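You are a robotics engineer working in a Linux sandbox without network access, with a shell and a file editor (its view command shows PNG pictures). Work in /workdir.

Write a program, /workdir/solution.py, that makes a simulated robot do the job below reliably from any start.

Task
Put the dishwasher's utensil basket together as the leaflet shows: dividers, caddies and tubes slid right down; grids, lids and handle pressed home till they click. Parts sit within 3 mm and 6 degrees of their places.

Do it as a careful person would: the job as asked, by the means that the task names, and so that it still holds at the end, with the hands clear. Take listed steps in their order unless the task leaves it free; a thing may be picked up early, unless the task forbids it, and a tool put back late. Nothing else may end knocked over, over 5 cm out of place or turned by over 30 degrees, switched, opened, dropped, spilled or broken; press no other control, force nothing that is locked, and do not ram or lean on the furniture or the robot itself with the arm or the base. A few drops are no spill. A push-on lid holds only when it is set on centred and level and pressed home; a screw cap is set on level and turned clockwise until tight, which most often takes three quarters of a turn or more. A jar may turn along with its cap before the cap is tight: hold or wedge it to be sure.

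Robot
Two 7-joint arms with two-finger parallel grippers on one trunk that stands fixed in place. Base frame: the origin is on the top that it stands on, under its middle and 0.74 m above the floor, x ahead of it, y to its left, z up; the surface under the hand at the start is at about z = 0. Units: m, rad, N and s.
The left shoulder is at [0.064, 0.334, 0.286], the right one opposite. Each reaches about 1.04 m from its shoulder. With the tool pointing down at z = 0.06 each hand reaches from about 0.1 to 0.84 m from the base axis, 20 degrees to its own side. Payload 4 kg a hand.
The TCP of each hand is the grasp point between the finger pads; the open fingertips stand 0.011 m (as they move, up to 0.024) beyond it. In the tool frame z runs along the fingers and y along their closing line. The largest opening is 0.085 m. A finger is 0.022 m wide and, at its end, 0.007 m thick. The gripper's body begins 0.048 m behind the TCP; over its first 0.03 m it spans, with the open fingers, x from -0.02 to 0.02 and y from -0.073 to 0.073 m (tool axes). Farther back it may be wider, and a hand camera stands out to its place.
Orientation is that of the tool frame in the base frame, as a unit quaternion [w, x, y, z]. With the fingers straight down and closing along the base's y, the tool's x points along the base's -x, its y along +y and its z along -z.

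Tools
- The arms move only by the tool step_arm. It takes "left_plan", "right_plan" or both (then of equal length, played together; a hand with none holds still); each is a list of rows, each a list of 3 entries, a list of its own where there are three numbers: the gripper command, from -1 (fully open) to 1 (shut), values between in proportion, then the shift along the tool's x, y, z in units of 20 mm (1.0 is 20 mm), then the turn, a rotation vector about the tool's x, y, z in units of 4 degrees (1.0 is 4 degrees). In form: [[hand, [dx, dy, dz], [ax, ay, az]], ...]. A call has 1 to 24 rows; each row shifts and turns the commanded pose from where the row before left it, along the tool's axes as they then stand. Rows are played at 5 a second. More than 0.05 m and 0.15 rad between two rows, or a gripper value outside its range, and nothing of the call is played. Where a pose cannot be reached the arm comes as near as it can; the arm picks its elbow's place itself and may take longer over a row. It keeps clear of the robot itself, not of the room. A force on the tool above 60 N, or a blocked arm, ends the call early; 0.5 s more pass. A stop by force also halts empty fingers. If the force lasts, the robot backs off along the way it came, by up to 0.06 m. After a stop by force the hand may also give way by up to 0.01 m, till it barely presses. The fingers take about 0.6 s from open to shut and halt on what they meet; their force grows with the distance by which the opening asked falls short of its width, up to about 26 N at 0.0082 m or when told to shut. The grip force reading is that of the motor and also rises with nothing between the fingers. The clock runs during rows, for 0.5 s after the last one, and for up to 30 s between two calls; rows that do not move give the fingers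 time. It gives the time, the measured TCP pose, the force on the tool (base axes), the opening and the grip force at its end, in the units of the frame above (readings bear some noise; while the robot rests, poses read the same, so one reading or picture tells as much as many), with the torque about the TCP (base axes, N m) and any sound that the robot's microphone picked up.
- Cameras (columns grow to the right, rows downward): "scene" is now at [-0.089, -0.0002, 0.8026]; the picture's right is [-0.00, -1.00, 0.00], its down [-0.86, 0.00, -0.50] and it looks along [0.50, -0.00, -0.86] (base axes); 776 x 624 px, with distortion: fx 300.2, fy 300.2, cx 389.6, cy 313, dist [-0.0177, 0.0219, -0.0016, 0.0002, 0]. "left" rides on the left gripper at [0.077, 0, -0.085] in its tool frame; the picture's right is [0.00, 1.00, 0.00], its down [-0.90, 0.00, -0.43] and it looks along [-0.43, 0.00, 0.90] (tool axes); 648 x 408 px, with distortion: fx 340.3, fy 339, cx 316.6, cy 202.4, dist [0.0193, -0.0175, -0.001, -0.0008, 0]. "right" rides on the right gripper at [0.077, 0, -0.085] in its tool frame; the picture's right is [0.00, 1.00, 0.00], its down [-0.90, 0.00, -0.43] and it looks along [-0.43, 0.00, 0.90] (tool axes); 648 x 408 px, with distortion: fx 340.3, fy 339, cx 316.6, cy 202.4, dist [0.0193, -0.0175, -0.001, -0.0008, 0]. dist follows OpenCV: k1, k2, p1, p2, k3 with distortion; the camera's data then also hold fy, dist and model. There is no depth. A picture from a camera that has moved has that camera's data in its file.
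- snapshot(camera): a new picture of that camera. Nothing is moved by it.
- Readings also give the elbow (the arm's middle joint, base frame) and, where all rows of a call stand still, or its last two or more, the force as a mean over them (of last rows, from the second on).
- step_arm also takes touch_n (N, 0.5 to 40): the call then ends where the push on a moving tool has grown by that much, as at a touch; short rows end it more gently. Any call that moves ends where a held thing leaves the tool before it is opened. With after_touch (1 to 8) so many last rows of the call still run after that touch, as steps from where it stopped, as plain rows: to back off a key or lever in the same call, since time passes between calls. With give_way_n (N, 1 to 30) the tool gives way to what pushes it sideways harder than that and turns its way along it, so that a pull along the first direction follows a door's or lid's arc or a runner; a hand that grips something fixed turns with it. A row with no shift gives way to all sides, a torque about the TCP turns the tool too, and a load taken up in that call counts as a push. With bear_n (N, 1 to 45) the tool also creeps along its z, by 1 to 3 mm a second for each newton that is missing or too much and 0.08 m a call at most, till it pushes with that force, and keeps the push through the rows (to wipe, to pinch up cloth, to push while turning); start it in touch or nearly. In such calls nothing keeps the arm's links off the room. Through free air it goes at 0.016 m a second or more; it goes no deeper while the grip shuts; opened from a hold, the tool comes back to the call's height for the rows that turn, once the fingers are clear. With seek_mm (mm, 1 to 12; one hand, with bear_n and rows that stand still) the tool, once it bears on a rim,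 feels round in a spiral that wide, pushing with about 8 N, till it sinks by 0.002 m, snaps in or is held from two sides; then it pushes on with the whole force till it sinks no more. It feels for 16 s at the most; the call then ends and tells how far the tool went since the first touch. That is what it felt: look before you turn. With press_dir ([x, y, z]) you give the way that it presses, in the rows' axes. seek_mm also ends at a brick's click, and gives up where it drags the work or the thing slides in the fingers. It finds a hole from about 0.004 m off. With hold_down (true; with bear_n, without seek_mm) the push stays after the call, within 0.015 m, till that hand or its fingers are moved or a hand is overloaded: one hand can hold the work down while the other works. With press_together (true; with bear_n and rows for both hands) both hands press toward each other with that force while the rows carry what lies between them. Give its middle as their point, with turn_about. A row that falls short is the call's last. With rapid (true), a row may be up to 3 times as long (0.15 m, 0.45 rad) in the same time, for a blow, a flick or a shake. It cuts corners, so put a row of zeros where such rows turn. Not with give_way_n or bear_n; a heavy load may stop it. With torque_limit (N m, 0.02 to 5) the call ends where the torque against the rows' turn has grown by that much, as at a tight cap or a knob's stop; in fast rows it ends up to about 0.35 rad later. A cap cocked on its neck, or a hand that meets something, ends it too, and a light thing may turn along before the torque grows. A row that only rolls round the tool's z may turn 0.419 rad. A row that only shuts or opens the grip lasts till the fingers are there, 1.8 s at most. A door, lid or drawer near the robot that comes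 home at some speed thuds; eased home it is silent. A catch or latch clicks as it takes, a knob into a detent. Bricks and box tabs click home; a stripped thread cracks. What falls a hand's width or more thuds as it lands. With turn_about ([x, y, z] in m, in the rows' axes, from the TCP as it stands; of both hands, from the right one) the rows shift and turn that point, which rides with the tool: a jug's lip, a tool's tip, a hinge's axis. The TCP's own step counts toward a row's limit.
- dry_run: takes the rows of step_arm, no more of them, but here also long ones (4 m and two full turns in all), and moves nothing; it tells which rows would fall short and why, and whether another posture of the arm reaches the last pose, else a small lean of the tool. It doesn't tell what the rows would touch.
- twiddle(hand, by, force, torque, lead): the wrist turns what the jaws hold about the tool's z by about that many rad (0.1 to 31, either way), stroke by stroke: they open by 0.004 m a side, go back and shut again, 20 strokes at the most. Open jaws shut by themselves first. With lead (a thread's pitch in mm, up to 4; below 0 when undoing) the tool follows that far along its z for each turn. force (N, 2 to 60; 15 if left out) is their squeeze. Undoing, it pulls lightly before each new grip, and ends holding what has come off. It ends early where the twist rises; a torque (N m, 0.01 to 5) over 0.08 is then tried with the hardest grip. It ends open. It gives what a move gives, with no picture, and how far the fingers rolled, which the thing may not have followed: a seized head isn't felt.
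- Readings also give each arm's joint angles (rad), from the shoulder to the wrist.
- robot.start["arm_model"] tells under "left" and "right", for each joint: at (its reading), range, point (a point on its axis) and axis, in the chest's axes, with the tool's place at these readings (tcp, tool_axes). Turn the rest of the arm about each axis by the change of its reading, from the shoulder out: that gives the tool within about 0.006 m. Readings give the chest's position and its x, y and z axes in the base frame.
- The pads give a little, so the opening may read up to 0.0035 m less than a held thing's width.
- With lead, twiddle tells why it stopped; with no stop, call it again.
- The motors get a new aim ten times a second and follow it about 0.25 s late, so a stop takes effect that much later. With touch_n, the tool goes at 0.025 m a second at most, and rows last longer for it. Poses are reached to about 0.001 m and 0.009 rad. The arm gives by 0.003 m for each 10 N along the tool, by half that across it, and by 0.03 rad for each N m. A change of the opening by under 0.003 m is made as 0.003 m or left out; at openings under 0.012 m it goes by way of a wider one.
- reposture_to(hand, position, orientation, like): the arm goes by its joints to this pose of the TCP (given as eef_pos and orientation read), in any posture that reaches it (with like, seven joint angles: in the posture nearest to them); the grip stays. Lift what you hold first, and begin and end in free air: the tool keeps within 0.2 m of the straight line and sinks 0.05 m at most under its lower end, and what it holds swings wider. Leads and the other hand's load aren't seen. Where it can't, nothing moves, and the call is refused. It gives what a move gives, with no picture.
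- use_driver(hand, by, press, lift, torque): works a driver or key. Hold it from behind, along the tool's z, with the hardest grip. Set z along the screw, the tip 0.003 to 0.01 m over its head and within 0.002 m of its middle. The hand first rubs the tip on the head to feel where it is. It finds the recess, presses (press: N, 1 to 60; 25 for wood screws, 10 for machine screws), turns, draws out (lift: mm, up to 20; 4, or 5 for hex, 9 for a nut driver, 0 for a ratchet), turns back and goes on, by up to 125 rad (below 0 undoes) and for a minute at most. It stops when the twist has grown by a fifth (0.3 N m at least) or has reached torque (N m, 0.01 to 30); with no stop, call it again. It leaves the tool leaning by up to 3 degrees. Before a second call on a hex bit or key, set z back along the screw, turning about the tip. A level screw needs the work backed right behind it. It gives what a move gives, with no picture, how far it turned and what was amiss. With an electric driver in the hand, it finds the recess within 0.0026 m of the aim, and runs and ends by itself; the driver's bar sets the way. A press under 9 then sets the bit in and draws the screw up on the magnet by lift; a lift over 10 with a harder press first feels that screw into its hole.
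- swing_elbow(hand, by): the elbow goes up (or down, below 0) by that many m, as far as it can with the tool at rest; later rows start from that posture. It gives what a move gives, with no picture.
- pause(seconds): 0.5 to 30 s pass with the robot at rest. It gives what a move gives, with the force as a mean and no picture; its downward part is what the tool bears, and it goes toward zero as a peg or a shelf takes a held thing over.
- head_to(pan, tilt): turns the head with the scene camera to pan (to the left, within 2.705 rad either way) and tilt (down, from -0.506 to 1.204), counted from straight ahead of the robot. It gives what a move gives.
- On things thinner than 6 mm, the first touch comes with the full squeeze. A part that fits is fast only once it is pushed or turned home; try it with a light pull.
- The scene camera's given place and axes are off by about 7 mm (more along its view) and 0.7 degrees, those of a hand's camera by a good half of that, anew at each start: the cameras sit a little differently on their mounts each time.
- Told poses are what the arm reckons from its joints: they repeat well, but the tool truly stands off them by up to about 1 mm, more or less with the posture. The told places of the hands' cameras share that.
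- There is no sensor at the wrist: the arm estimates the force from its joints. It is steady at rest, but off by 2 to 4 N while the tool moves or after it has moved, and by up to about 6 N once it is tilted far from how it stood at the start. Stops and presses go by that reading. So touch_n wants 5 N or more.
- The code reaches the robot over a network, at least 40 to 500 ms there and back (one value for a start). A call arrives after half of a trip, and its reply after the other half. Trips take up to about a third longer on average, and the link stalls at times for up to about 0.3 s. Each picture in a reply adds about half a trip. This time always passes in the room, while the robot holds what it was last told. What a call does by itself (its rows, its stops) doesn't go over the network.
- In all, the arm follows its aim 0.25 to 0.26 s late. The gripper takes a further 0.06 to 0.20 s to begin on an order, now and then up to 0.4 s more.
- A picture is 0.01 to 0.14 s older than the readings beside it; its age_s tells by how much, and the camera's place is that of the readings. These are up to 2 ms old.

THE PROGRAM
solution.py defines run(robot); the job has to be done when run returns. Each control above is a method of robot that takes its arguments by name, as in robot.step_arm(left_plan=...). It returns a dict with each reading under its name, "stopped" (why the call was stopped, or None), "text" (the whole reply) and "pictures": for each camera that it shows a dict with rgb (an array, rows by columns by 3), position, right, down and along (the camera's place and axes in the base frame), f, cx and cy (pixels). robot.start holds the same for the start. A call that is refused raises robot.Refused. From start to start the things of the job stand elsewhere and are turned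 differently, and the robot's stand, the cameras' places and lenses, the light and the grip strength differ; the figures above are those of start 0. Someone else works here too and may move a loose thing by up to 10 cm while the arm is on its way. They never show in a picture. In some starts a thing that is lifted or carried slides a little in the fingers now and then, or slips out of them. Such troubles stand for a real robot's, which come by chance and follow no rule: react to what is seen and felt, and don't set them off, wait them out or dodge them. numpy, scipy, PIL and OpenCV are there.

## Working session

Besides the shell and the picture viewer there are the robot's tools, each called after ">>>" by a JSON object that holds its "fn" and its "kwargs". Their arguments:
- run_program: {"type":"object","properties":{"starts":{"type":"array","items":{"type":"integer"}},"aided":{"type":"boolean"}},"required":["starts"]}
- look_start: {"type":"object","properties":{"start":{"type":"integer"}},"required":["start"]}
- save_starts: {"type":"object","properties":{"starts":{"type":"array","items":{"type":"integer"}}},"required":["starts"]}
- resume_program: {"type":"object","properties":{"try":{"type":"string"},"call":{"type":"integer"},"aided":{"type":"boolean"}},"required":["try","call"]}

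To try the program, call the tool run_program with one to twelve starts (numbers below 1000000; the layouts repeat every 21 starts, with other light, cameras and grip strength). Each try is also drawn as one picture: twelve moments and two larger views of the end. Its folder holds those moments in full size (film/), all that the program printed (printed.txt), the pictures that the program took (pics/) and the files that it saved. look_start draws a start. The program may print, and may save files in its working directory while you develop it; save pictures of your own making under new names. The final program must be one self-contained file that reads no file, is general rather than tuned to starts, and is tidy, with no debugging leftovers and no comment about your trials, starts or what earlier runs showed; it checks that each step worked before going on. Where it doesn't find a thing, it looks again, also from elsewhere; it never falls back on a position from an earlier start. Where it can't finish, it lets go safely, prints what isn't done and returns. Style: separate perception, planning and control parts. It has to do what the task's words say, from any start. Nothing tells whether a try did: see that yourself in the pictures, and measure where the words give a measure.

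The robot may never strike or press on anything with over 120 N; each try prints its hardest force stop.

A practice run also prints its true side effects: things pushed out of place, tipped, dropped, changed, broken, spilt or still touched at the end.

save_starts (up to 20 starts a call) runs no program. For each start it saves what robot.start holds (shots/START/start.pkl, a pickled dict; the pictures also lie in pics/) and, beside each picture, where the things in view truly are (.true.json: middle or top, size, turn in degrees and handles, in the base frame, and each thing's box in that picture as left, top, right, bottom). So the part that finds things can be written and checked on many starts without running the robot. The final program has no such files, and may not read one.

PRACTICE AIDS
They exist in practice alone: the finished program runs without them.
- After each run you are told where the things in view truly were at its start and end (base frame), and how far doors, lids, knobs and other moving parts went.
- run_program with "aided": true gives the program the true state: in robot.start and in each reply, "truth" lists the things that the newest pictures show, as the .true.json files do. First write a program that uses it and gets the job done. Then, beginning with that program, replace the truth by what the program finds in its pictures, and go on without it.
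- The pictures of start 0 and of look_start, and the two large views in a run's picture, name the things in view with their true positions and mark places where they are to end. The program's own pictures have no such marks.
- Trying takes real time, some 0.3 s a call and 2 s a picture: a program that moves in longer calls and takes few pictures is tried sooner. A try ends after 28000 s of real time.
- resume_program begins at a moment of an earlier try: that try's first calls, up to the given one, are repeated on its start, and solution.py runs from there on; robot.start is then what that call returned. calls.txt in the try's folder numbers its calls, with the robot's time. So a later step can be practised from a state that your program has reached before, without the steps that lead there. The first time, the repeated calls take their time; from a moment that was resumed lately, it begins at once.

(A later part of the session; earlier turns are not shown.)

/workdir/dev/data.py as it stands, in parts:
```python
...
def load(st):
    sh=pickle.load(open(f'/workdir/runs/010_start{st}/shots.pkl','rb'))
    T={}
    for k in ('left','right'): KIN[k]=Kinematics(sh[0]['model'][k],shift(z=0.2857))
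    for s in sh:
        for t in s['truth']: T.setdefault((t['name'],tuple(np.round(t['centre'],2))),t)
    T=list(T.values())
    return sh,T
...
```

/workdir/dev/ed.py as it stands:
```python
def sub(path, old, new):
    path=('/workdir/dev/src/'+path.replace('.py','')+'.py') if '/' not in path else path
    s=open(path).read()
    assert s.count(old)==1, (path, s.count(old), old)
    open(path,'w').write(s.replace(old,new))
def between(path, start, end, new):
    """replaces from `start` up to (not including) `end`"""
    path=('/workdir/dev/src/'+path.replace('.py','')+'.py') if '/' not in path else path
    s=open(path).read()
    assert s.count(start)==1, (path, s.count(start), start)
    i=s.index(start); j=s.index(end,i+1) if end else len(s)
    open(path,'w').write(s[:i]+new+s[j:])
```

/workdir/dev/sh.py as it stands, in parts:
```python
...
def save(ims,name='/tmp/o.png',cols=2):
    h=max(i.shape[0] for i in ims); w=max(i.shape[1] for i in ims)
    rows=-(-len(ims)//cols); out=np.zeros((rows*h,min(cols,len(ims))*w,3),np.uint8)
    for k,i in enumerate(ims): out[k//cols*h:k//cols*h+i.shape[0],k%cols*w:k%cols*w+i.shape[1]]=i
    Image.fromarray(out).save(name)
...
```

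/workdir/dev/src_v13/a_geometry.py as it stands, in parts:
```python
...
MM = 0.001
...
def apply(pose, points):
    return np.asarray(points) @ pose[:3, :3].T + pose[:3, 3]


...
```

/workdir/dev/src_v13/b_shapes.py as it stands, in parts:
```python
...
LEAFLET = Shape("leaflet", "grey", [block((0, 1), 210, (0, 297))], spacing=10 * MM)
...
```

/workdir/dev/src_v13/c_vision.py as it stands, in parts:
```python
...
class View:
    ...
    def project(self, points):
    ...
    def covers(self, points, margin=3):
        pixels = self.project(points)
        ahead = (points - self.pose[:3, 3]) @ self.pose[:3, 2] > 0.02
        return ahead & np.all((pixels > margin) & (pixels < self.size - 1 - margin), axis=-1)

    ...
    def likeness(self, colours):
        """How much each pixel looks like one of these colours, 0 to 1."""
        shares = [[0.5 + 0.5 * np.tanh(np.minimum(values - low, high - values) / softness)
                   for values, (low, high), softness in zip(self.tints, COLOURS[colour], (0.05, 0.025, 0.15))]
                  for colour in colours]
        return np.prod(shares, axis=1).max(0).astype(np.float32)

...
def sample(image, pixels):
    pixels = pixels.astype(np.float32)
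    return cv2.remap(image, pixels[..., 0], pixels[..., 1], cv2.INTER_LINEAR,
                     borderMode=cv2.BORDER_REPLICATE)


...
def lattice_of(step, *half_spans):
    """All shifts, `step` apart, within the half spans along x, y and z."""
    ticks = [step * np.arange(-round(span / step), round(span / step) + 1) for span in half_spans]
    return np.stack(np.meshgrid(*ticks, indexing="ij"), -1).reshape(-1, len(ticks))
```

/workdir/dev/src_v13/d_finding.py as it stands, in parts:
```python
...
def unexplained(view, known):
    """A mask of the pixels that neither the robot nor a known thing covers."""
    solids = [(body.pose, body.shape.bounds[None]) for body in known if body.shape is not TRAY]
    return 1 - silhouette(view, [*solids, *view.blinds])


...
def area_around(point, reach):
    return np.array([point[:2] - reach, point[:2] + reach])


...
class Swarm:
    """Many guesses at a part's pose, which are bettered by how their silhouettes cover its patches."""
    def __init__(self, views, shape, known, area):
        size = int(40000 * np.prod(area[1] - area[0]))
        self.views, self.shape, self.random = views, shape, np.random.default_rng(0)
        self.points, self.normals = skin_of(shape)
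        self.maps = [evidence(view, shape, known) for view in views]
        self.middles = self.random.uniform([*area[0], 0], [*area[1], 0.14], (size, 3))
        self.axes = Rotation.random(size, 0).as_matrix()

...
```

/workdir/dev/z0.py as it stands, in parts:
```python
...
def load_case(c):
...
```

```bash
cd /workdir/dev; sed -n 75,243p src/b_shapes.py; sed -n 1,150p src/c_vision.py
```

```text
class Shape:
    """A rigid thing: `hull` has its plates without their holes, `bars` with them."""

    def __init__(self, name, colour, plain, plates=(), spacing=4 * MM):
        self.name, self.colours, self.perforated = name, (colour,), bool(plates)
        self.pieces = []        # shapes that have been joined to it, with their poses
        self.hull = np.array([*plain, *(plate for plate, _ in plates)])
        self.bars = np.array([*plain, *(bar for plate, pattern in plates
                                        for bar in perforated(plate, **pattern))])
        self.points, self.directions, self.normals = box_edges(self.bars, spacing)
        outward = 0.3 * MM * self.normals
        self.outer = np.column_stack([box_distance(self.points + outward[:, k] - outward[:, 1 - k], self.hull) > 0
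                                      for k in (0, 1)])
        self.smooth = np.zeros(len(self.points), bool)
        self.face_points, self.face_normals = box_faces(self.bars, 1.5 * spacing)
        self.measure()

    def measure(self):
        self.bounds = np.array([self.hull[:, 0].min(0), self.hull[:, 1].max(0)])
        self.middle = self.bounds.mean(0)
        self.radius = np.linalg.norm(self.bounds[1] - self.middle)
        self.main = self.outer.all(1)       # edges of the hull, as against those of the holes
        self.outline = self.points[self.main]

    def joined(self, other, pose):
        """This shape with another one fixed to it, at a pose that is turned by right angles only."""
        whole, axes = copy(self), pose[:3, :3].T
        whole.colours, whole.pieces = tuple(dict.fromkeys(self.colours + other.colours)), [*self.pieces, (other, pose)]
        whole.add(hull=np.sort(apply(pose, other.hull), axis=1), bars=np.sort(apply(pose, other.bars), axis=1),
                  points=apply(pose, other.points), directions=other.directions @ axes,
                  normals=other.normals @ axes, outer=other.outer, smooth=other.smooth,
                  face_points=apply(pose, other.face_points), face_normals=other.face_normals @ axes)
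        whole.measure()
        return whole

    def add(self, **values):
        for name, added in values.items():
            setattr(self, name, np.concatenate([getattr(self, name), added]))

    def add_rod(self, pose, radius, length, flats=(0, 0), bore=None, facets=48):
        """Adds a rod along the pose's z axis: round, or with flats between round corners, or a pipe."""
        step = 2 * np.pi / facets
        ring = lambda angle: np.array([np.cos(angle), np.sin(angle), 0.0])
        edges, faces = [], []
        for k in range(facets):
            out, along = ring((k + 0.5) * step), ring((k + 0.5) * step + np.pi / 2)
            foot, sides = out * radius + np.sign(out) * (*flats, 0), (ring(k * step), ring((k + 1) * step))
            edges += [(foot + UP * z, UP, sides, True) for z in np.arange(4 * MM, length, 4 * MM)]
            if bore and k % 2 == 0:
                edges += [(foot + UP * length, along, (out, UP), False), (foot, along, (out, -UP), False),
                          (out * bore + UP * length, along, (-out, UP), False)]
            if k % 4 == 0:
                faces += [(foot + UP * z, out) for z in np.arange(4 * MM, length, 6 * MM)]
        points, directions, normals, smooth = map(np.array, zip(*edges))
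        face_points, face_normals = map(np.array, zip(*faces))
        core = [block(*(0.985 * radius * ring(angle)[:2] + flats) / MM, (0, length / MM))
                for angle in np.radians([15, 30, 45, 60, 75])]
        core, axes = np.sort(apply(pose, core), axis=1), pose[:3, :3].T
        self.add(hull=core, bars=core, points=apply(pose, points), directions=directions @ axes,
                 normals=normals @ axes, outer=np.ones((len(edges), 2), bool), smooth=smooth,
                 face_points=apply(pose, face_points), face_normals=face_normals @ axes)
        self.measure()
        return self


def basket_shape():
    rows, columns = holes(6, 14.86, 12.2, 52), holes(22, 8.95, 5.6)
    plates = [(block(102, 45, (0, 4)), dict(x=columns, y=holes(9, 9.23, 5.6)))]
    plain = []
    for side in (-1, 1):
        plates.append((block(102, (42 * side, 45 * side), (0, 100)), dict(x=columns, z=rows)))
        plates.append((block((99 * side, 102 * side), 45, (0, 100)), dict(y=holes(9, 8.57, 5.6), z=rows)))
        for slot in (-52, 0, 52):
            plain.append(block((slot - 5.4, slot + 5.4), (42 * side, 45 * side), (0, 100)))
            plain += [block((slot + 1.8 * k, slot + 5.4 * k), (38 * side, 42 * side), (0, 100)) for k in (-1, 1)]
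        front = 52 * side
        plain.append(block((99 * side, 102 * side), 13.8, (0, 60)))
        plain.append(block((front - 13.8, front + 13.8), (-45, -42), (0, 60)))
        for k in (-1, 1):
            plain.append(block((102 * side, 109.3 * side), (11 * k, 13.8 * k), (0, 60)))
            plain.append(block((106.5 * side, 109.3 * side), (4.3 * k, 13.8 * k), (0, 60)))
            plain.append(block((front + 11 * k, front + 13.8 * k), (-52.3, -45), (0, 60)))
            plain.append(block((front + 4.3 * k, front + 13.8 * k), (-52.3, -49.5), (0, 60)))
    return Shape("basket", "grey", plain, plates, spacing=6 * MM)


DIVIDER_HOLES = dict(y=holes(8, 8.67, 5.4), z=holes(6, 12.85, 9.9, 51))


def divider_shape():
    return Shape("divider", "white", [], [(block(1.5, 41.5, (0, 96)), DIVIDER_HOLES)])


def handle_shape():
    plate = block(1.5, 41.5, (0, 112.3)), dict(y=holes(8, 8.77, 5.9), z=holes(7, 13.4, 10.8, 59))
    posts = [block(1.5, (28.3 * side, 38 * side), (112.3, 144)) for side in (-1, 1)]
    bar = shift(0, -38 * MM, 149 * MM) @ turn(x=-np.pi / 2)
    return Shape("handle", "dark", posts, [plate]).add_rod(bar, 4 * MM, 76 * MM, flats=(1 * MM, 3 * MM))


def caddy_shape():
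    rows, columns = holes(4, 14.77, 12, 37), holes(5, 8.57, 5.4)
    plates = [(block(25, 28, (0, 4)), dict(x=columns, y=holes(5, 9.76, 6.3)))]
    for side in (-1, 1):
        plates.append((block(25, (25 * side, 28 * side), (0, 70)), dict(x=columns, z=rows)))
        plates.append((block((22 * side, 25 * side), 28, (0, 70)), dict(y=columns, z=rows)))
    rail = [block((-29.2, -25), 4, (6, 59.5)), block((-32.3, -29.2), 10, (6, 59.5))]
    return Shape("caddy", "teal", rail, plates)


def tube_shape():
    rail = [block((-16.2, -11), 4, (6, 59.5)), block((-19.3, -16.2), 10, (6, 59.5))]
    return Shape("tube", "orange", rail).add_rod(np.eye(4), 12 * MM, 80 * MM, bore=9 * MM)


def cover_shape(name, colour, half_x, half_y, pattern):
    """A grid or lid: a plate with a fin on top and two skirts below."""
    skirts = [block(half_x - 3.7, ((half_y - 6.5) * side, (half_y - 3.5) * side), (0, 8)) for side in (-1, 1)]
    plate = block(half_x, half_y, (8, 11)), pattern
    return Shape(name, colour, [*skirts, block(16.5, 3, (11, 25.8))], [plate], spacing=3 * MM)


def tray_shape():
    rims = [block((117 * side, 120 * side), 150, (3, 12)) for side in (-1, 1)]
    rims += [block(110, (157 * side, 160 * side), (3, 12)) for side in (-1, 1)]
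    return Shape("tray", "brown", [block(117, 157, (0, 4)), *rims], spacing=10 * MM)


TRAY = tray_shape()
LEAFLET = Shape("leaflet", "grey", [block((0, 1), 210, (0, 297))], spacing=10 * MM)
LEAFLET_LEAN = turn(y=30 * DEG)
BASKET = basket_shape()
DIVIDER = divider_shape()
HANDLE = handle_shape()
CADDY = caddy_shape()
TUBE = tube_shape()
SPOON_GRID = cover_shape("spoon grid", "yellow", 23.5, 45, dict(x=holes(2, 17.9, 14.8), y=holes(4, 20, 17.3)))
FORK_GRID = cover_shape("fork grid", "blue", 23.5, 45, dict(x=holes(4, 9, 5.65), y=holes(1, 0, 75.8)))
LID = cover_shape("caddy lid", "dark", 25, 28, dict(x=holes(6, 6.5, 3.15), y=holes(6, 7.5, 4.45)))


def fingertip(opening):
    """How far the fingertips stand beyond the TCP."""
    return np.sqrt(57.5 ** 2 - (opening / 2 / MM - 5.7) ** 2) * MM - 33 * MM


def finger_boxes(opening):
    """Pads, finger backs, knuckles and links in the tool frame."""
    gap, tip = opening / 2 / MM, fingertip(opening) / MM
    boxes = []
    for side in (-1, 1):
        span = lambda inner, outer: (side * inner, side * outer)
        boxes += [block(11.3, span(gap, gap + 7.5), (tip - 38, tip)),
                  block(8, span(gap, gap + 13.5), (tip - 44, tip - 4)),
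                  block(14, span(gap + 3, gap + 19), (tip - 54, tip - 39)),
                  block(14, span(gap + 3, gap + 27), (tip - 56, tip - 46)),
                  block(20, span(max(gap - 8, 3), min(gap + 38, 73)), (tip - 72, tip - 52))]
    return np.array(boxes)


def hand_boxes(opening):
    """The fingers, the gripper's body, its camera and the wrist in the tool frame."""
    gap = opening / 2 / MM
    body = [block(19, 62 + 0.2 * gap, (-94, -66)), block(19, 54 + 0.45 * gap, (-66, -46)), block(37, 39, (-245, -97)),
            block((-54, -28), 17, (-119, -80)), block((35, 97), 15, (-126, -80)),
            block((35, 80), 48, (-167, -136)), block(48, 48, (-355, -240))]
    return np.concatenate([finger_boxes(opening), body])
from b_shapes import *  #DEV


# ======================================================================
# Perception: pictures and model fitting
# ======================================================================

# Spans of warmth, greenness and brightness, all from the logarithms of red, green and blue.
COLOURS = {
    "yellow": ((0.3, 9), (0.14, 9), (0, 9)),
    "orange": ((0.66, 9), (-0.18, 0.16), (0, 9)),
    "teal": ((-9, -0.19), (0.15, 9), (0, 9)),
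    "blue": ((-9, -0.26), (-9, 0.07), (0, 9)),
    "brown": ((0.14, 0.62), (-0.15, 0.06), (3.2, 4.6)),
    "white": ((-0.15, 0.15), (-0.06, 0.07), (4.35, 9)),
    "grey": ((-0.2, 0.11), (-0.06, 0.06), (3.6, 9)),
    "dark": ((-0.28, 0.11), (-0.07, 0.07), (3.3, 4.6)),
}
FINEST = 0.6 * MM     # the shapes are no truer than this, however small a pixel is
TINT_AXES = np.array([[0.955, -0.105, -0.85], [-0.585, 1.115, -0.53], [1 / 3, 1 / 3, 1 / 3]], np.float32)


def colour_map(rgb):
    """Warmth, greenness and brightness of each pixel, after taking out the colour cast."""
    smooth = cv2.GaussianBlur(rgb.astype(np.float32), (0, 0), 0.8)
    pixels = cv2.GaussianBlur(smooth, (0, 0), 1.3)[::4, ::4].reshape(-1, 3)
    tints, usual = np.log(pixels[pixels.min(1) > 25]) @ TINT_AXES[:2].T, np.array([0.1, 0.035])
    cast = usual
    for _ in range(8):
        weights = np.exp(-0.5 * (((tints - cast) / (0.05, 0.025)) ** 2).sum(1))
        cast = usual + 0.8 * weights @ (tints - usual) / (weights.sum() + 1)
    gains = np.exp(np.linalg.solve(TINT_AXES, np.r_[cast, 0]))
    return (np.log(smooth / gains.astype(np.float32) + 10) @ TINT_AXES.T).transpose(2, 0, 1)


class Body:
    """A shape at a pose."""

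    def __init__(self, shape, pose):
        self.shape, self.pose = shape, pose

    @property
    def middle(self):
        return apply(self.pose, self.shape.middle)


class View:
    """One picture, with its camera and the robot parts that hide some of it."""

    def __init__(self, picture, mount=np.eye(4), blinds=()):
        self.rgb = np.ascontiguousarray(picture["rgb"])
        axes = squared_up(np.column_stack([picture[key] for key in ("right", "down", "along")]))
        self.told = frame(picture["position"], axes)
        self.pose = self.told @ mount
        self.focal = np.array([picture["f"], picture.get("fy", picture["f"])])
        self.centre = np.array([picture["cx"], picture["cy"]])
        self.distortion = np.array(picture.get("dist", np.zeros(5)), float)
        self.size = np.array(self.rgb.shape[1::-1])
        self.blinds = list(blinds)

    def project(self, points):
        local = ((points - self.pose[:3, 3]) @ self.pose[:3, :3]).astype(np.float32)
        depth = np.maximum(local[..., 2], 1e-3)
        x, y = (np.clip(local[..., k] / depth, -1.6, 1.6) for k in (0, 1))
        k1, k2, p1, p2, k3 = self.distortion.tolist()
        r = x * x + y * y
        radial = 1 + r * (k1 + r * (k2 + r * k3))
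        bent = np.stack([x * radial + 2 * p1 * x * y + p2 * (r + 2 * x * x),
                         y * radial + p1 * (r + 2 * y * y) + 2 * p2 * x * y], -1)
        return bent * self.focal + self.centre

    def rays(self, pixels):
        """The directions in which these pixels look, in the camera's frame and with a depth of one."""
        flat = cv2.undistortPoints(((pixels - self.centre) / self.focal)[:, None], np.eye(3), self.distortion)
        return np.column_stack([flat[:, 0], np.ones(len(flat))])

    def slopes(self, points):
        """Change of each point's pixel with its place: N x 2 x 3."""
        axes = self.pose[:3, :3]
        local = (points - self.pose[:3, 3]) @ axes
        depth = local[:, 2, None, None]
        return self.focal[:, None] * (axes.T[:2] - local[:, :2, None] / depth * axes[:, 2]) / depth

    def covers(self, points, margin=3):
        pixels = self.project(points)
        ahead = (points - self.pose[:3, 3]) @ self.pose[:3, 2] > 0.02
        return ahead & np.all((pixels > margin) & (pixels < self.size - 1 - margin), axis=-1)

    def pixel_size(self, point):
        return np.linalg.norm(point - self.pose[:3, 3]) / self.focal[0]

    @cached_property
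    def tones(self):
        return cv2.GaussianBlur(np.log(self.rgb.astype(np.float32) + 25), (0, 0), 0.7)

    @cached_property
    def tints(self):
        return colour_map(self.rgb)

    @lru_cache(maxsize=24)
    def likeness(self, colours):
        """How much each pixel looks like one of these colours, 0 to 1."""
        shares = [[0.5 + 0.5 * np.tanh(np.minimum(values - low, high - values) / softness)
                   for values, (low, high), softness in zip(self.tints, COLOURS[colour], (0.05, 0.025, 0.15))]
                  for colour in colours]
        return np.prod(shares, axis=1).max(0).astype(np.float32)

    @cached_property
    def edge_field(self):
        """Strength and direction of the edge at each pixel, as a vector at twice its angle."""
        dx, dy = (cv2.Sobel(self.tones, cv2.CV_32F, *order, scale=1 / 8) for order in ((1, 0), (0, 1)))
        xx, yy, xy = (dx * dx).sum(2), (dy * dy).sum(2), (dx * dy).sum(2)
        return np.dstack([xx - yy, 2 * xy]) / (xx + yy + 0.07 ** 2)[..., None]

    @cached_property
    def texture(self):
        """How full of edges each pixel's neighbourhood is, 0 to 1."""
        return np.minimum(1, 3 * cv2.GaussianBlur(np.linalg.norm(self.edge_field, axis=2), (0, 0), 3))

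    @cached_property
    def hollows(self):
        """How much each pixel belongs to a small patch that is darker than all around it, 0 to 1."""
        brightness = cv2.GaussianBlur(self.tones.mean(2), (0, 0), 0.6)
        depth = cv2.morphologyEx(brightness, cv2.MORPH_BLACKHAT, cv2.getStructuringElement(cv2.MORPH_ELLIPSE, (13, 13)))
        return depth / np.maximum(cv2.dilate(depth, np.ones((5, 5))), 0.15)

    @lru_cache(maxsize=10)
    def guide(self, colours, blur):
        """Blurred edge field (two channels) and colour likeness, for searching."""
        return cv2.GaussianBlur(np.dstack([self.edge_field, self.likeness(colours)]), (0, 0), max(blur, 0.5))


def sample(image, pixels):
    pixels = pixels.astype(np.float32)
    return cv2.remap(image, pixels[..., 0], pixels[..., 1], cv2.INTER_LINEAR,
                     borderMode=cv2.BORDER_REPLICATE)


def hidden_by(boxes, eye, points, slack):
    """Which points lie more than `slack` behind a box, as seen from the eye."""
    rays = points - eye
    enter, leave = ray_spans(eye, rays, boxes)
    limit = 1 - slack / np.linalg.norm(rays, axis=1, keepdims=True)
    return np.any((enter < leave - 1e-4) & (enter < limit) & (leave > 0), axis=1)


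def may_hide(eye, other, body):
    line, to_other = body.middle - eye, other.middle - eye
    nearest = line * np.clip(to_other @ line / (line @ line), 0, 1)
    return np.linalg.norm(to_other - nearest) < other.shape.radius + body.shape.radius
```

```bash
cd /workdir/dev; cat z1.sh; cat z1.py 2>/dev/null | head -80; cat dv.py | head -60
```

```text
#!/bin/bash
export OMP_NUM_THREADS=1 OPENBLAS_NUM_THREADS=1
python3 z1.py "$1" 0 > /tmp/z0.txt 2>&1 & python3 z1.py "$1" 1 > /tmp/z1.txt 2>&1; wait
cat /tmp/z0.txt /tmp/z1.txt | sort -k2 -n > /tmp/z.txt; grep -v "^ok" /tmp/z.txt; grep -c "^ok" /tmp/z.txt; awk '{s+=$NF} END {print s/NR " s each"}' /tmp/z.txt
"""z1.py part-name-or-all half : offline find_tumbled on cases.pkl"""
from z0 import *
import d_finding
def err(body,truth):
    if not truth: return 999
    return min(np.linalg.norm(body.middle-t['centre']) for t in truth)/MM
cases=pickle.load(open('cases.pkl','rb')); sel=sys.argv[1]; half=int(sys.argv[2])
todo=[i for i,c in enumerate(cases) if sel in ('all',c[3]) or str(i) in sel.split(',')]
for i in todo[half::2] if half<2 else todo:
    c=cases[i]; shape,views,W,spot,truth=load_case(c); LOG.clear(); t0=time.process_time()
    n=max(1,len(truth)); found=find_by_holes(views,W,area_around(spot,0.2),n) if shape is DIVIDER else []
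    K=W+found; weak=[]
    if len(found)<n:
        for b,m in find_tumbled(views,shape,K,area_around(spot,0.2),n-len(found)+3):
            if m<LIKELY+0.1: weak.append(f'{m:.2f}:{err(b,truth):.0f}')
            if m>LIKELY: found.append(b); K.append(b)
            if len(found)==n: break
    inb=['B' if box_distance(apply(inverse(W[0].pose),np.array([t['centre']])),BASKET.bounds[None])[0]<0 else '' for t in truth]
    es=[err(b,truth) for b in found]; verdict='WRONG' if any(e>4 for e in es) else 'ok' if len(es)==len(truth) else 'MISS'
    print(verdict,i,c[0],c[1],c[2][0],shape.name,' '.join(f"{i}z{t['centre'][2]/MM:.0f}t{t['tilt']}" for t,i in zip(truth,inb)),'|',
          ' ; '.join(f"sup{s:.2f} rough{err(Body(shape,p[0]),truth):.0f} "+' '.join(f"{m:.2f}:{err(b,truth):.0f}" for b,m in sorted(r,key=lambda x:-x[1])[:2]) for s,p,r in LOG[:2]),'WEAK'*bool(weak),*weak,f'{time.process_time()-t0:.0f}s',flush=True)
import sys,pickle,time; sys.path.insert(0,'/workdir/dev/src')
from d_finding import *
from PIL import Image
from meas import sheet, rect
np.set_printoptions(suppress=True,linewidth=160,precision=2)
def quatR(q): return Rotation.from_quat([q[1],q[2],q[3],q[0]]).as_matrix()
def tool(s): return frame(s['eef_pos'],quatR(s['orientation']))
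def blinds0(s): return [(tool(s),finger_boxes(s['opening']))]
def draw(view,bodies,others=(),sc=3,crop=True,main_only=False,reach=2):
    im=cv2.resize(view.rgb,None,fx=sc,fy=sc,interpolation=cv2.INTER_CUBIC); allp=[]
    for b in bodies:
        e=Edges(view,b,[*others,*bodies],main_only,most=3000); o=e.match(reach); allp.append(e.pixels)
        for p,n,d in zip(e.pixels,e.across,o):
            t=n[::-1]*(1,-1)*0.8
            col=(0,0,255) if np.isnan(d) else (0,255,0) if abs(d)<0.6 else (255,0,0)
            cv2.line(im,tuple(np.round(((p-t+.5)*sc-.5)*16).astype(int)),tuple(np.round(((p+t+.5)*sc-.5)*16).astype(int)),col,1,cv2.LINE_AA,4)
    allp=np.concatenate(allp) if allp else []
    if crop and len(allp):
        lo=np.maximum((allp.min(0)-12)*sc,0).astype(int); hi=((allp.max(0)+12)*sc).astype(int); im=im[lo[1]:hi[1],lo[0]:hi[0]]
    return np.ascontiguousarray(im[::-1,::-1])
def tw(a,b): 
    t=twist_between(a,b); return np.r_[t[:3]/MM,t[3:]/DEG]
```

```bash
cd /workdir/dev; cat z0.py; sed -n 355,378p src/d_finding.py; cat /tmp/z.txt | grep -v "^ok" | cut -c1-170
```

```text
"""builds the list of look-around cases with a missing part"""
import os
from v2 import *
import re,glob
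NAMES = {'divider': 'basket divider', 'handle': 'basket handle', 'caddy lid': 'caddy lid', 'tube': 'chopstick tube', 'fork grid': 'fork grid', 'spoon grid': 'spoon grid', 'caddy': 'side caddy'}
def truth_of(sh,ks,W,shape,spot):
    T={tuple(np.round(t['centre'],2)):t for k in ks for t in sh[k]['truth'] or [] if t['name']==NAMES[shape.name]}.values()
    seated=[Body(p,W[0].pose@q) for p,q in W[0].shape.pieces]
    return [t for t in T if all(np.linalg.norm(b.middle-t['centre'])>6*MM for b in W+seated if b.shape is shape) and np.abs(t['centre'][:2]-spot).max()<0.2]
def load_case(c):
    run,st,ks,name,spot=c[:5]; sh=loadrun(run,st); shape=BYNAME[name]
    w=full_world(sh[ks[-1]]) if run!=16 else None; W=w.things if w else world_of(sh[ks[0]])
    if w:
        nxt=sh[min(ks[-1]+1,len(sh)-1)]; 
        if gap_between(nxt['world'][0][1],w.basket.pose)[0]<0.12: w.put(w.basket,nxt['world'][0][1])
        allT=[t for k in ks for t in sh[k]['truth'] if t['name']==NAMES[name]]
        W=[b for b in W if b.shape is not shape or b in w.assembly or np.abs(b.middle[:2]-spot).max()>0.25 or any(np.linalg.norm(b.middle-t['centre'])<4*MM for t in allT) and is_upright(b)]
    return shape,[view_of(sh[k]) for k in ks],W,np.array(spot),truth_of(sh,ks,W,shape,np.array(spot))
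if __name__=='__main__':
  cases=[]
  for d in sorted(glob.glob('/workdir/runs/0*')):
    run,st=map(int,re.findall(r'(\d+)_start(\d+)',d)[0])
    if run<16 or run in (18,19,25) or not os.path.exists(d+'/shots.pkl'): continue
    sh=loadrun(run,st); seen=set(); last=None
    for l in open(d+'/log.txt'):
        m=re.search(r'DROP (.*?) (\d+) (\d) (\[.*?\])',l)
        if m: cases.append((run,st,list(range(int(m[2]),int(m[2])+int(m[3]))),m[1],eval(m[4]))); continue
        m=re.search(r' p(\d+) +tumbled ([a-z ]+?) \d',l)
        if m and run!=16 and (m[1],m[2]) not in seen:
            seen.add((m[1],m[2])); k=int(m[1]); ks=list(range(k-3,k+1))
            vs=[view_of(sh[j]) for j in ks]
            A=sum(np.eye(3)-np.outer(a,a) for v in vs for a in [v.pose[:3,2]]); b=sum((np.eye(3)-np.outer(a,a))@v.pose[:3,3] for v in vs for a in [v.pose[:3,2]])
            if len({sh[j]['cam'] for j in ks})>1 or np.ptp([v.tool[2,3] for v in vs])<0.002 and abs(vs[0].tool[2,3]-0.32)<0.003: continue
            c=(run,st,ks,m[2],np.linalg.solve(A,b)[:2].tolist())
            T=load_case(c)[4]; key=[np.round(t['centre'],2).tolist() for t in T]
            if T and (key!=last or run==22): cases.append(c)
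            last=key
  pickle.dump(cases,open('cases.pkl','wb')); print(len(cases),[sum(c[3]==n for c in cases) for n in NAMES])

def evidence(view, shape, known):
    """For each pixel, from -1 to 1, how much it speaks for a part of that shape that isn't known yet."""
    def beyond(bodies):
        return cv2.erode(unexplained(view, bodies), np.ones((7, 7)))

    likeness = view.likeness(shape.colours) * (view.texture if shape.perforated else 1)
    patch = cv2.morphologyEx(likeness, cv2.MORPH_CLOSE, cv2.getStructuringElement(cv2.MORPH_ELLIPSE, (15, 15)))
    basket = next(body for body in known if body.shape.name == BASKET.name)
    seated = seated_pieces([basket])
    telling = beyond([body for body in known if body.shape is LEAFLET or body.shape.colours[0] in shape.colours])
    if shape is DIVIDER:
        telling *= beyond([basket])
    elif "dark" in shape.colours:
        telling *= np.maximum(beyond([basket]), 1 - beyond([body for body in seated if body.shape is not DIVIDER]))
        patch *= np.clip(2 - 6 * cv2.GaussianBlur(view.likeness(("yellow", "blue", "teal")), (0, 0), 6), 0, 1)
    against = np.clip(1 - 3 * patch, 0, 1) * (0.25 + 0.75 * unexplained(view, known))
    return np.clip(3 * patch - 1, 0, 1) * telling - against


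class Swarm:
    """Many guesses at a part's pose, which are bettered by how their silhouettes cover its patches."""

    def __init__(self, views, shape, known, area):
MISS 15 16 2 39 divider Bz49t95 Bz35t51 | sup0.00 rough136 0.39:167 0.38:167  18s
MISS 17 16 2 49 caddy z31t90 Bz87t26 | sup0.90 rough5 0.77:1 0.73:7 ; sup0.78 rough10 0.44:3 0.43:13 WEAK 0.44:3 48s
MISS 18 16 2 54 caddy lid z113t0 | sup0.52 rough205 0.42:233 0.42:207 WEAK 0.38:208 17s
MISS 19 16 2 59 caddy lid z30t45 z113t0 | sup0.82 rough3 0.71:1 0.52:5  4s
MISS 50 20 14 37 divider Bz52t0 |   4s
MISS 70 22 17 29 divider Bz51t15 |   3s
MISS 103 26 32 158 handle Bz83t0 | sup0.36 rough99 0.43:100 0.42:103 ; sup0.45 rough94 0.47:89 0.47:98  19s
WRONG 124 39 111 91 caddy z35t0 | sup0.67 rough5 0.48:4 0.47:3 WEAK 0.47:6 38s
MISS 127 40 113 117 caddy lid z75t0 | sup0.45 rough8 0.69:3 0.58:7 ; sup0.70 rough284 0.46:333 0.45:285  11s
MISS 137 40 115 118 caddy lid z13t149 | sup0.61 rough8 0.41:9 0.40:4 ; sup-0.30 rough230 0.37:196 0.37:199 WEAK 0.40:4 26s
MISS 148 40 117 93 caddy z30t90 | sup0.39 rough25 0.47:9 0.45:16 WEAK 0.41:17 44s
MISS 154 40 118 127 caddy lid z75t0 z13t149 | sup0.90 rough9 0.77:1 0.73:6 ; sup0.41 rough11 0.55:7 0.54:2  20s
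```

```bash
cd /workdir/dev; cp -r src src_v14_pre; cp cases.pkl cases_158.pkl; cp /tmp/z.txt z_v13.txt; time python3 z0.py; python3 - <<'E'
import pickle
c=pickle.load(open('cases.pkl','rb')); o=pickle.load(open('cases_158.pkl','rb'))
print([x[:4] for x in c[:158]]==[x[:4] for x in o])
for i,x in enumerate(c[158:],158): print(i,x[:4],[round(v,2) for v in x[4]])
E
grep -n "def lattice_of" -A8 src/a_geometry.py
```

```text
224 [57, 19, 33, 41, 20, 18, 36]
True
158 (41, 113, [51, 52, 53, 54], 'fork grid') [0.25, -0.1]
159 (41, 113, [83, 84, 85, 86], 'caddy') [0.49, 0.08]
160 (41, 113, [113, 114, 115, 116], 'caddy lid') [0.31, 0.07]
161 (41, 113, [127, 128, 129, 130], 'caddy lid') [0.33, 0.1]
162 (41, 113, [133, 134, 135, 136], 'caddy lid') [0.36, 0.02]
163 (41, 113, [139, 140, 141, 142], 'caddy lid') [0.23, 0.02]
164 (41, 114, [75, 76, 77, 78], 'caddy') [0.43, 0.29]
165 (41, 114, [156, 157, 158, 159], 'tube') [0.5, 0.21]
166 (41, 114, [164, 165, 166, 167], 'tube') [0.24, 0.1]
167 (41, 115, [43, 44, 45, 46], 'spoon grid') [0.45, 0.04]
168 (41, 115, [88, 89, 90, 91], 'caddy') [0.28, 0.5]
169 (41, 115, [102, 103, 104, 105], 'caddy') [0.36, 0.24]
170 (41, 115, [119, 120, 121, 122], 'caddy lid') [0.37, -0.08]
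171 (41, 115, [150, 151, 152, 153], 'caddy lid') [0.34, -0.01]
172 (41, 115, [156, 157, 158, 159], 'caddy lid') [0.44, -0.02]
173 (41, 115, [193, 194, 195, 196], 'tube') [0.35, 0.06]
174 (41, 115, [207, 208, 209, 210], 'tube') [0.43, 0.01]
175 (41, 115, [230, 231, 232, 233], 'handle') [0.37, 0.21]
176 (41, 116, [66, 67, 68, 69], 'fork grid') [0.32, -0.08]
177 (41, 116, [73, 74, 75, 76], 'caddy') [0.37, 0.26]
178 (41, 116, [103, 104, 105, 106], 'tube') [0.47, -0.17]
179 (41, 116, [120, 121, 122, 123], 'tube') [0.36, -0.0]
180 (41, 117, [41, 42, 43, 44], 'spoon grid') [0.45, 0.21]
181 (41, 117, [88, 89, 90, 91], 'caddy') [0.42, 0.15]
182 (41, 117, [102, 103, 104, 105], 'caddy') [0.25, 0.05]
183 (41, 117, [163, 164, 165, 166], 'handle') [0.41, 0.35]
184 (41, 118, [57, 58, 59, 60], 'fork grid') [0.26, -0.04]
185 (41, 118, [80, 81, 82, 83], 'caddy') [0.54, 0.13]
186 (41, 118, [119, 120, 121, 122], 'caddy lid') [0.4, 0.19]
187 (41, 118, [138, 139, 140, 141], 'caddy lid') [0.13, 0.16]
188 (41, 118, [193, 194, 195, 196], 'tube') [0.47, -0.07]
189 (42, 113, [57, 58, 59, 60], 'fork grid') [0.25, -0.1]
190 (42, 113, [89, 90, 91, 92], 'caddy') [0.49, 0.08]
191 (42, 113, [121, 122, 123, 124], 'caddy') [0.53, 0.06]
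192 (42, 113, [139, 140, 141, 142], 'caddy lid') [0.3, 0.07]
193 (42, 113, [153, 154, 155, 156], 'caddy lid') [0.36, 0.0]
194 (42, 113, [188, 189, 190, 191], 'tube') [0.42, 0.16]
195 (42, 113, [204, 205, 206, 207], 'tube') [0.37, 0.13]
196 (42, 115, [41, 42, 43, 44], 'spoon grid') [0.4, -0.05]
197 (42, 115, [67, 68, 69, 70], 'fork grid') [0.45, 0.13]
198 (42, 115, [88, 89, 90, 91], 'caddy') [0.37, 0.13]
199 (42, 115, [102, 103, 104, 105], 'caddy') [0.46, 0.12]
200 (42, 115, [125, 126, 127, 128], 'tube') [0.43, 0.13]
201 (42, 115, [140, 141, 142, 143], 'tube') [0.51, 0.17]
202 (42, 116, [66, 67, 68, 69], 'fork grid') [0.32, -0.08]
203 (42, 116, [82, 83, 84, 85], 'caddy') [0.37, 0.26]
204 (42, 116, [115, 116, 117, 118], 'caddy lid') [0.39, -0.21]
205 (42, 116, [151, 152, 153, 154], 'tube') [0.43, -0.04]
206 (42, 116, [163, 164, 165, 166], 'tube') [0.15, 0.15]
207 (42, 116, [188, 189, 190, 191], 'handle') [0.37, 0.23]
208 (42, 119, [48, 49, 50, 51], 'spoon grid') [0.3, -0.11]
209 (42, 119, [67, 68, 69, 70], 'fork grid') [0.38, 0.08]
210 (42, 119, [90, 91, 92, 93], 'caddy') [0.38, 0.36]
211 (42, 119, [124, 125, 126, 127], 'caddy lid') [0.4, -0.12]
212 (42, 119, [147, 148, 149, 150], 'caddy lid') [0.4, 0.03]
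213 (42, 120, [51, 52, 53, 54], 'spoon grid') [0.41, 0.04]
214 (42, 120, [101, 102, 103, 104], 'caddy') [0.26, 0.39]
215 (42, 120, [124, 125, 126, 127], 'caddy lid') [0.35, -0.18]
216 (42, 120, [158, 159, 160, 161], 'handle') [0.45, 0.35]
217 (42, 121, [53, 54, 55, 56], 'spoon grid') [0.24, 0.06]
218 (42, 121, [59, 60, 61, 62], 'spoon grid') [0.21, 0.08]
219 (42, 121, [91, 92, 93, 94], 'caddy') [0.29, 0.04]
220 (42, 121, [105, 106, 107, 108], 'caddy') [0.33, 0.02]
221 (42, 121, [137, 138, 139, 140], 'tube') [0.21, 0.08]
222 (42, 121, [154, 155, 156, 157], 'tube') [0.36, 0.0]
223 (42, 121, [175, 176, 177, 178], 'handle') [0.46, 0.31]
real	0m22.641s
user	0m17.089s
sys	0m5.448s
```

```bash
cd /workdir/dev; grep -n "def lattice_of" -A6 src/*.py; time ./z1.sh $(seq -s, 158 223) | cut -c1-170; cp /tmp/z.txt z_v13b.txt
```

```text
src/c_vision.py:334:def lattice_of(step, *half_spans):
src/c_vision.py-335-    """All shifts, `step` apart, within the half spans along x, y and z."""
src/c_vision.py-336-    ticks = [step * np.arange(-round(span / step), round(span / step) + 1) for span in half_spans]
src/c_vision.py-337-    return np.stack(np.meshgrid(*ticks, indexing="ij"), -1).reshape(-1, len(ticks))
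WRONG 159 41 113 83 caddy z53t31 | sup0.29 rough9 0.52:34 0.51:5 WEAK 0.51:5 40s
MISS 161 41 113 127 caddy lid z13t0 z75t0 | sup0.49 rough5 0.80:2 0.61:7 ; sup0.77 rough4 0.75:2 0.64:8  6s
MISS 162 41 113 133 caddy lid z75t0 | sup0.45 rough3 0.76:2 0.57:11 ; sup-0.25 rough93 0.15:89 0.12:97  7s
MISS 163 41 113 139 caddy lid z75t0 | sup0.55 rough98 0.35:105 0.35:95 ; sup0.04 rough17 0.63:15 0.54:25 WEAK 0.36:80 54s
MISS 164 41 114 75 caddy z41t166 | sup0.88 rough12 0.62:11 0.60:14  40s
MISS 170 41 115 119 caddy lid z13t149 | sup0.67 rough3 0.40:4 0.39:4 WEAK 0.40:4 21s
MISS 171 41 115 150 caddy lid z13t149 z75t0 | sup0.43 rough7 0.75:2 0.53:8 ; sup0.73 rough9 0.47:4 0.46:3 WEAK 0.47:4 25s
MISS 172 41 115 156 caddy lid z13t149 z75t0 | sup0.29 rough3 0.60:2 0.51:17 ; sup0.48 rough11 0.42:6 0.40:6  38s
MISS 186 41 118 119 caddy lid z75t0 | sup0.23 rough10 0.49:14 0.47:23  13s
MISS 190 42 113 89 caddy z51t31 | sup0.29 rough10 0.51:33 0.50:7  47s
MISS 193 42 113 153 caddy lid z75t0 | sup0.38 rough3 0.78:1 0.78:1  20s
WRONG 200 42 115 125 tube z25t68 | sup0.45 rough1 0.70:5 0.70:5  15s
WRONG 203 42 116 82 caddy z35t0 | sup0.86 rough17 0.51:5 0.49:13 WEAK 0.51:5 41s
MISS 212 42 119 147 caddy lid z75t0 z13t0 | sup0.68 rough3 0.69:1 0.56:7 ; sup0.04 rough4 0.60:3 0.58:3  20s
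MISS 215 42 120 124 caddy lid z75t0 z17t0 | sup0.95 rough2 0.82:2 0.70:6 ; sup-0.00 rough22 0.80:2 0.56:5  9s
51
12 s each
real	7m13.222s
user	13m19.398s
sys	0m1.372s
```

```bash
cd /workdir/dev; grep -E "^[a-zA-Z]+ (197|165|185|191|199|201) " /tmp/z.txt | cut -c1-200; python3 - <<'E'
from ed import *
sub('d_finding','''def evidence(view, shape, known):
    """For each pixel, from -1 to 1, how much it speaks for a part of that shape that isn't known yet."""
    def beyond(bodies):
        return cv2.erode(unexplained(view, bodies), np.ones((7, 7)))
''','''def printed_places(views, shape, known):
    """Points of the leaflet where it has the shape's colour, as far as none of the views shows otherwise."""
    others = [body for body in known if body.shape is not LEAFLET]
    sheet = lattice_of(3 * MM, 0, *LEAFLET.bounds[1, 1:] * (1, 0.5)) + LEAFLET.middle
    points = np.reshape([apply(body.pose, sheet) for body in known if body not in others], (-1, 3))
    for view in views:
        image = cv2.dilate(np.maximum(view.likeness(shape.colours), 1 - unexplained(view, others)), np.ones((9, 9)))
        if len(points):
            points = points[(sample(image, view.project(points)[None])[0] > 0.3) | ~view.covers(points)]
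    return points


def evidence(view, shape, known, printed):
    """For each pixel, from -1 to 1, how much it speaks for a part of that shape that isn't known yet."""
    def beyond(bodies):
        return cv2.erode(unexplained(view, bodies), np.ones((7, 7)))
''')
sub('d_finding','''    telling = beyond([body for body in known if body.shape is LEAFLET or body.shape.colours[0] in shape.colours])
''','''    known = [body for body in known if body.shape is not LEAFLET]
    telling = beyond([body for body in known if body.shape.colours[0] in shape.colours])
    for pixel in view.project(printed[view.covers(printed)]).astype(int).tolist():
        cv2.circle(telling, pixel, 7, 0.0, cv2.FILLED)
''')
sub('d_finding','''        self.maps = [evidence(view, shape, known) for view in views]
''','''        printed = printed_places(views, shape, known)
        self.maps = [evidence(view, shape, known, printed) for view in views]
''')
E
cat > w11.py <<'E'
from z0 import *
cases=pickle.load(open('cases.pkl','rb')); ims=[]
for i in eval(sys.argv[1]):
    shape,views,W,spot,truth=load_case(cases[i]); t=time.time()
    sw=Swarm(views,shape,W,area_around(spot,0.2)); print(time.time()-t)
    for v,m in zip(views,sw.maps):
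        im=v.rgb*0.5; im[...,0]+=127*np.clip(m,0,1); im[...,2]+=60*(m==0)
        ims.append(cv2.resize(im.astype(np.uint8)[::-1,::-1],None,fx=0.6,fy=0.6,interpolation=cv2.INTER_AREA))
save(ims,cols=4)
E
python3 w11.py "[197,159,200,186]"
```

```text
ok 165 41 114 156 tube z40t0 | sup0.17 rough4 0.67:3 0.66:3  5s
ok 185 41 118 80 caddy z29t90 | sup0.63 rough7 0.78:1 0.71:8  10s
ok 191 42 113 121 caddy z35t0 | sup0.64 rough6 0.76:2 0.52:7  10s
ok 197 42 115 67 fork grid z22t148 | sup0.39 rough7 0.78:2 0.72:8  8s
ok 199 42 115 102 caddy z60t95 | sup0.35 rough9 0.54:3 0.54:5 WEAK 0.54:3 44s
ok 201 42 115 140 tube z17t81 | sup0.60 rough4 0.69:2 0.68:4  5s
0.18272757530212402
0.1895589828491211
0.10473823547363281
0.25582146644592285
```

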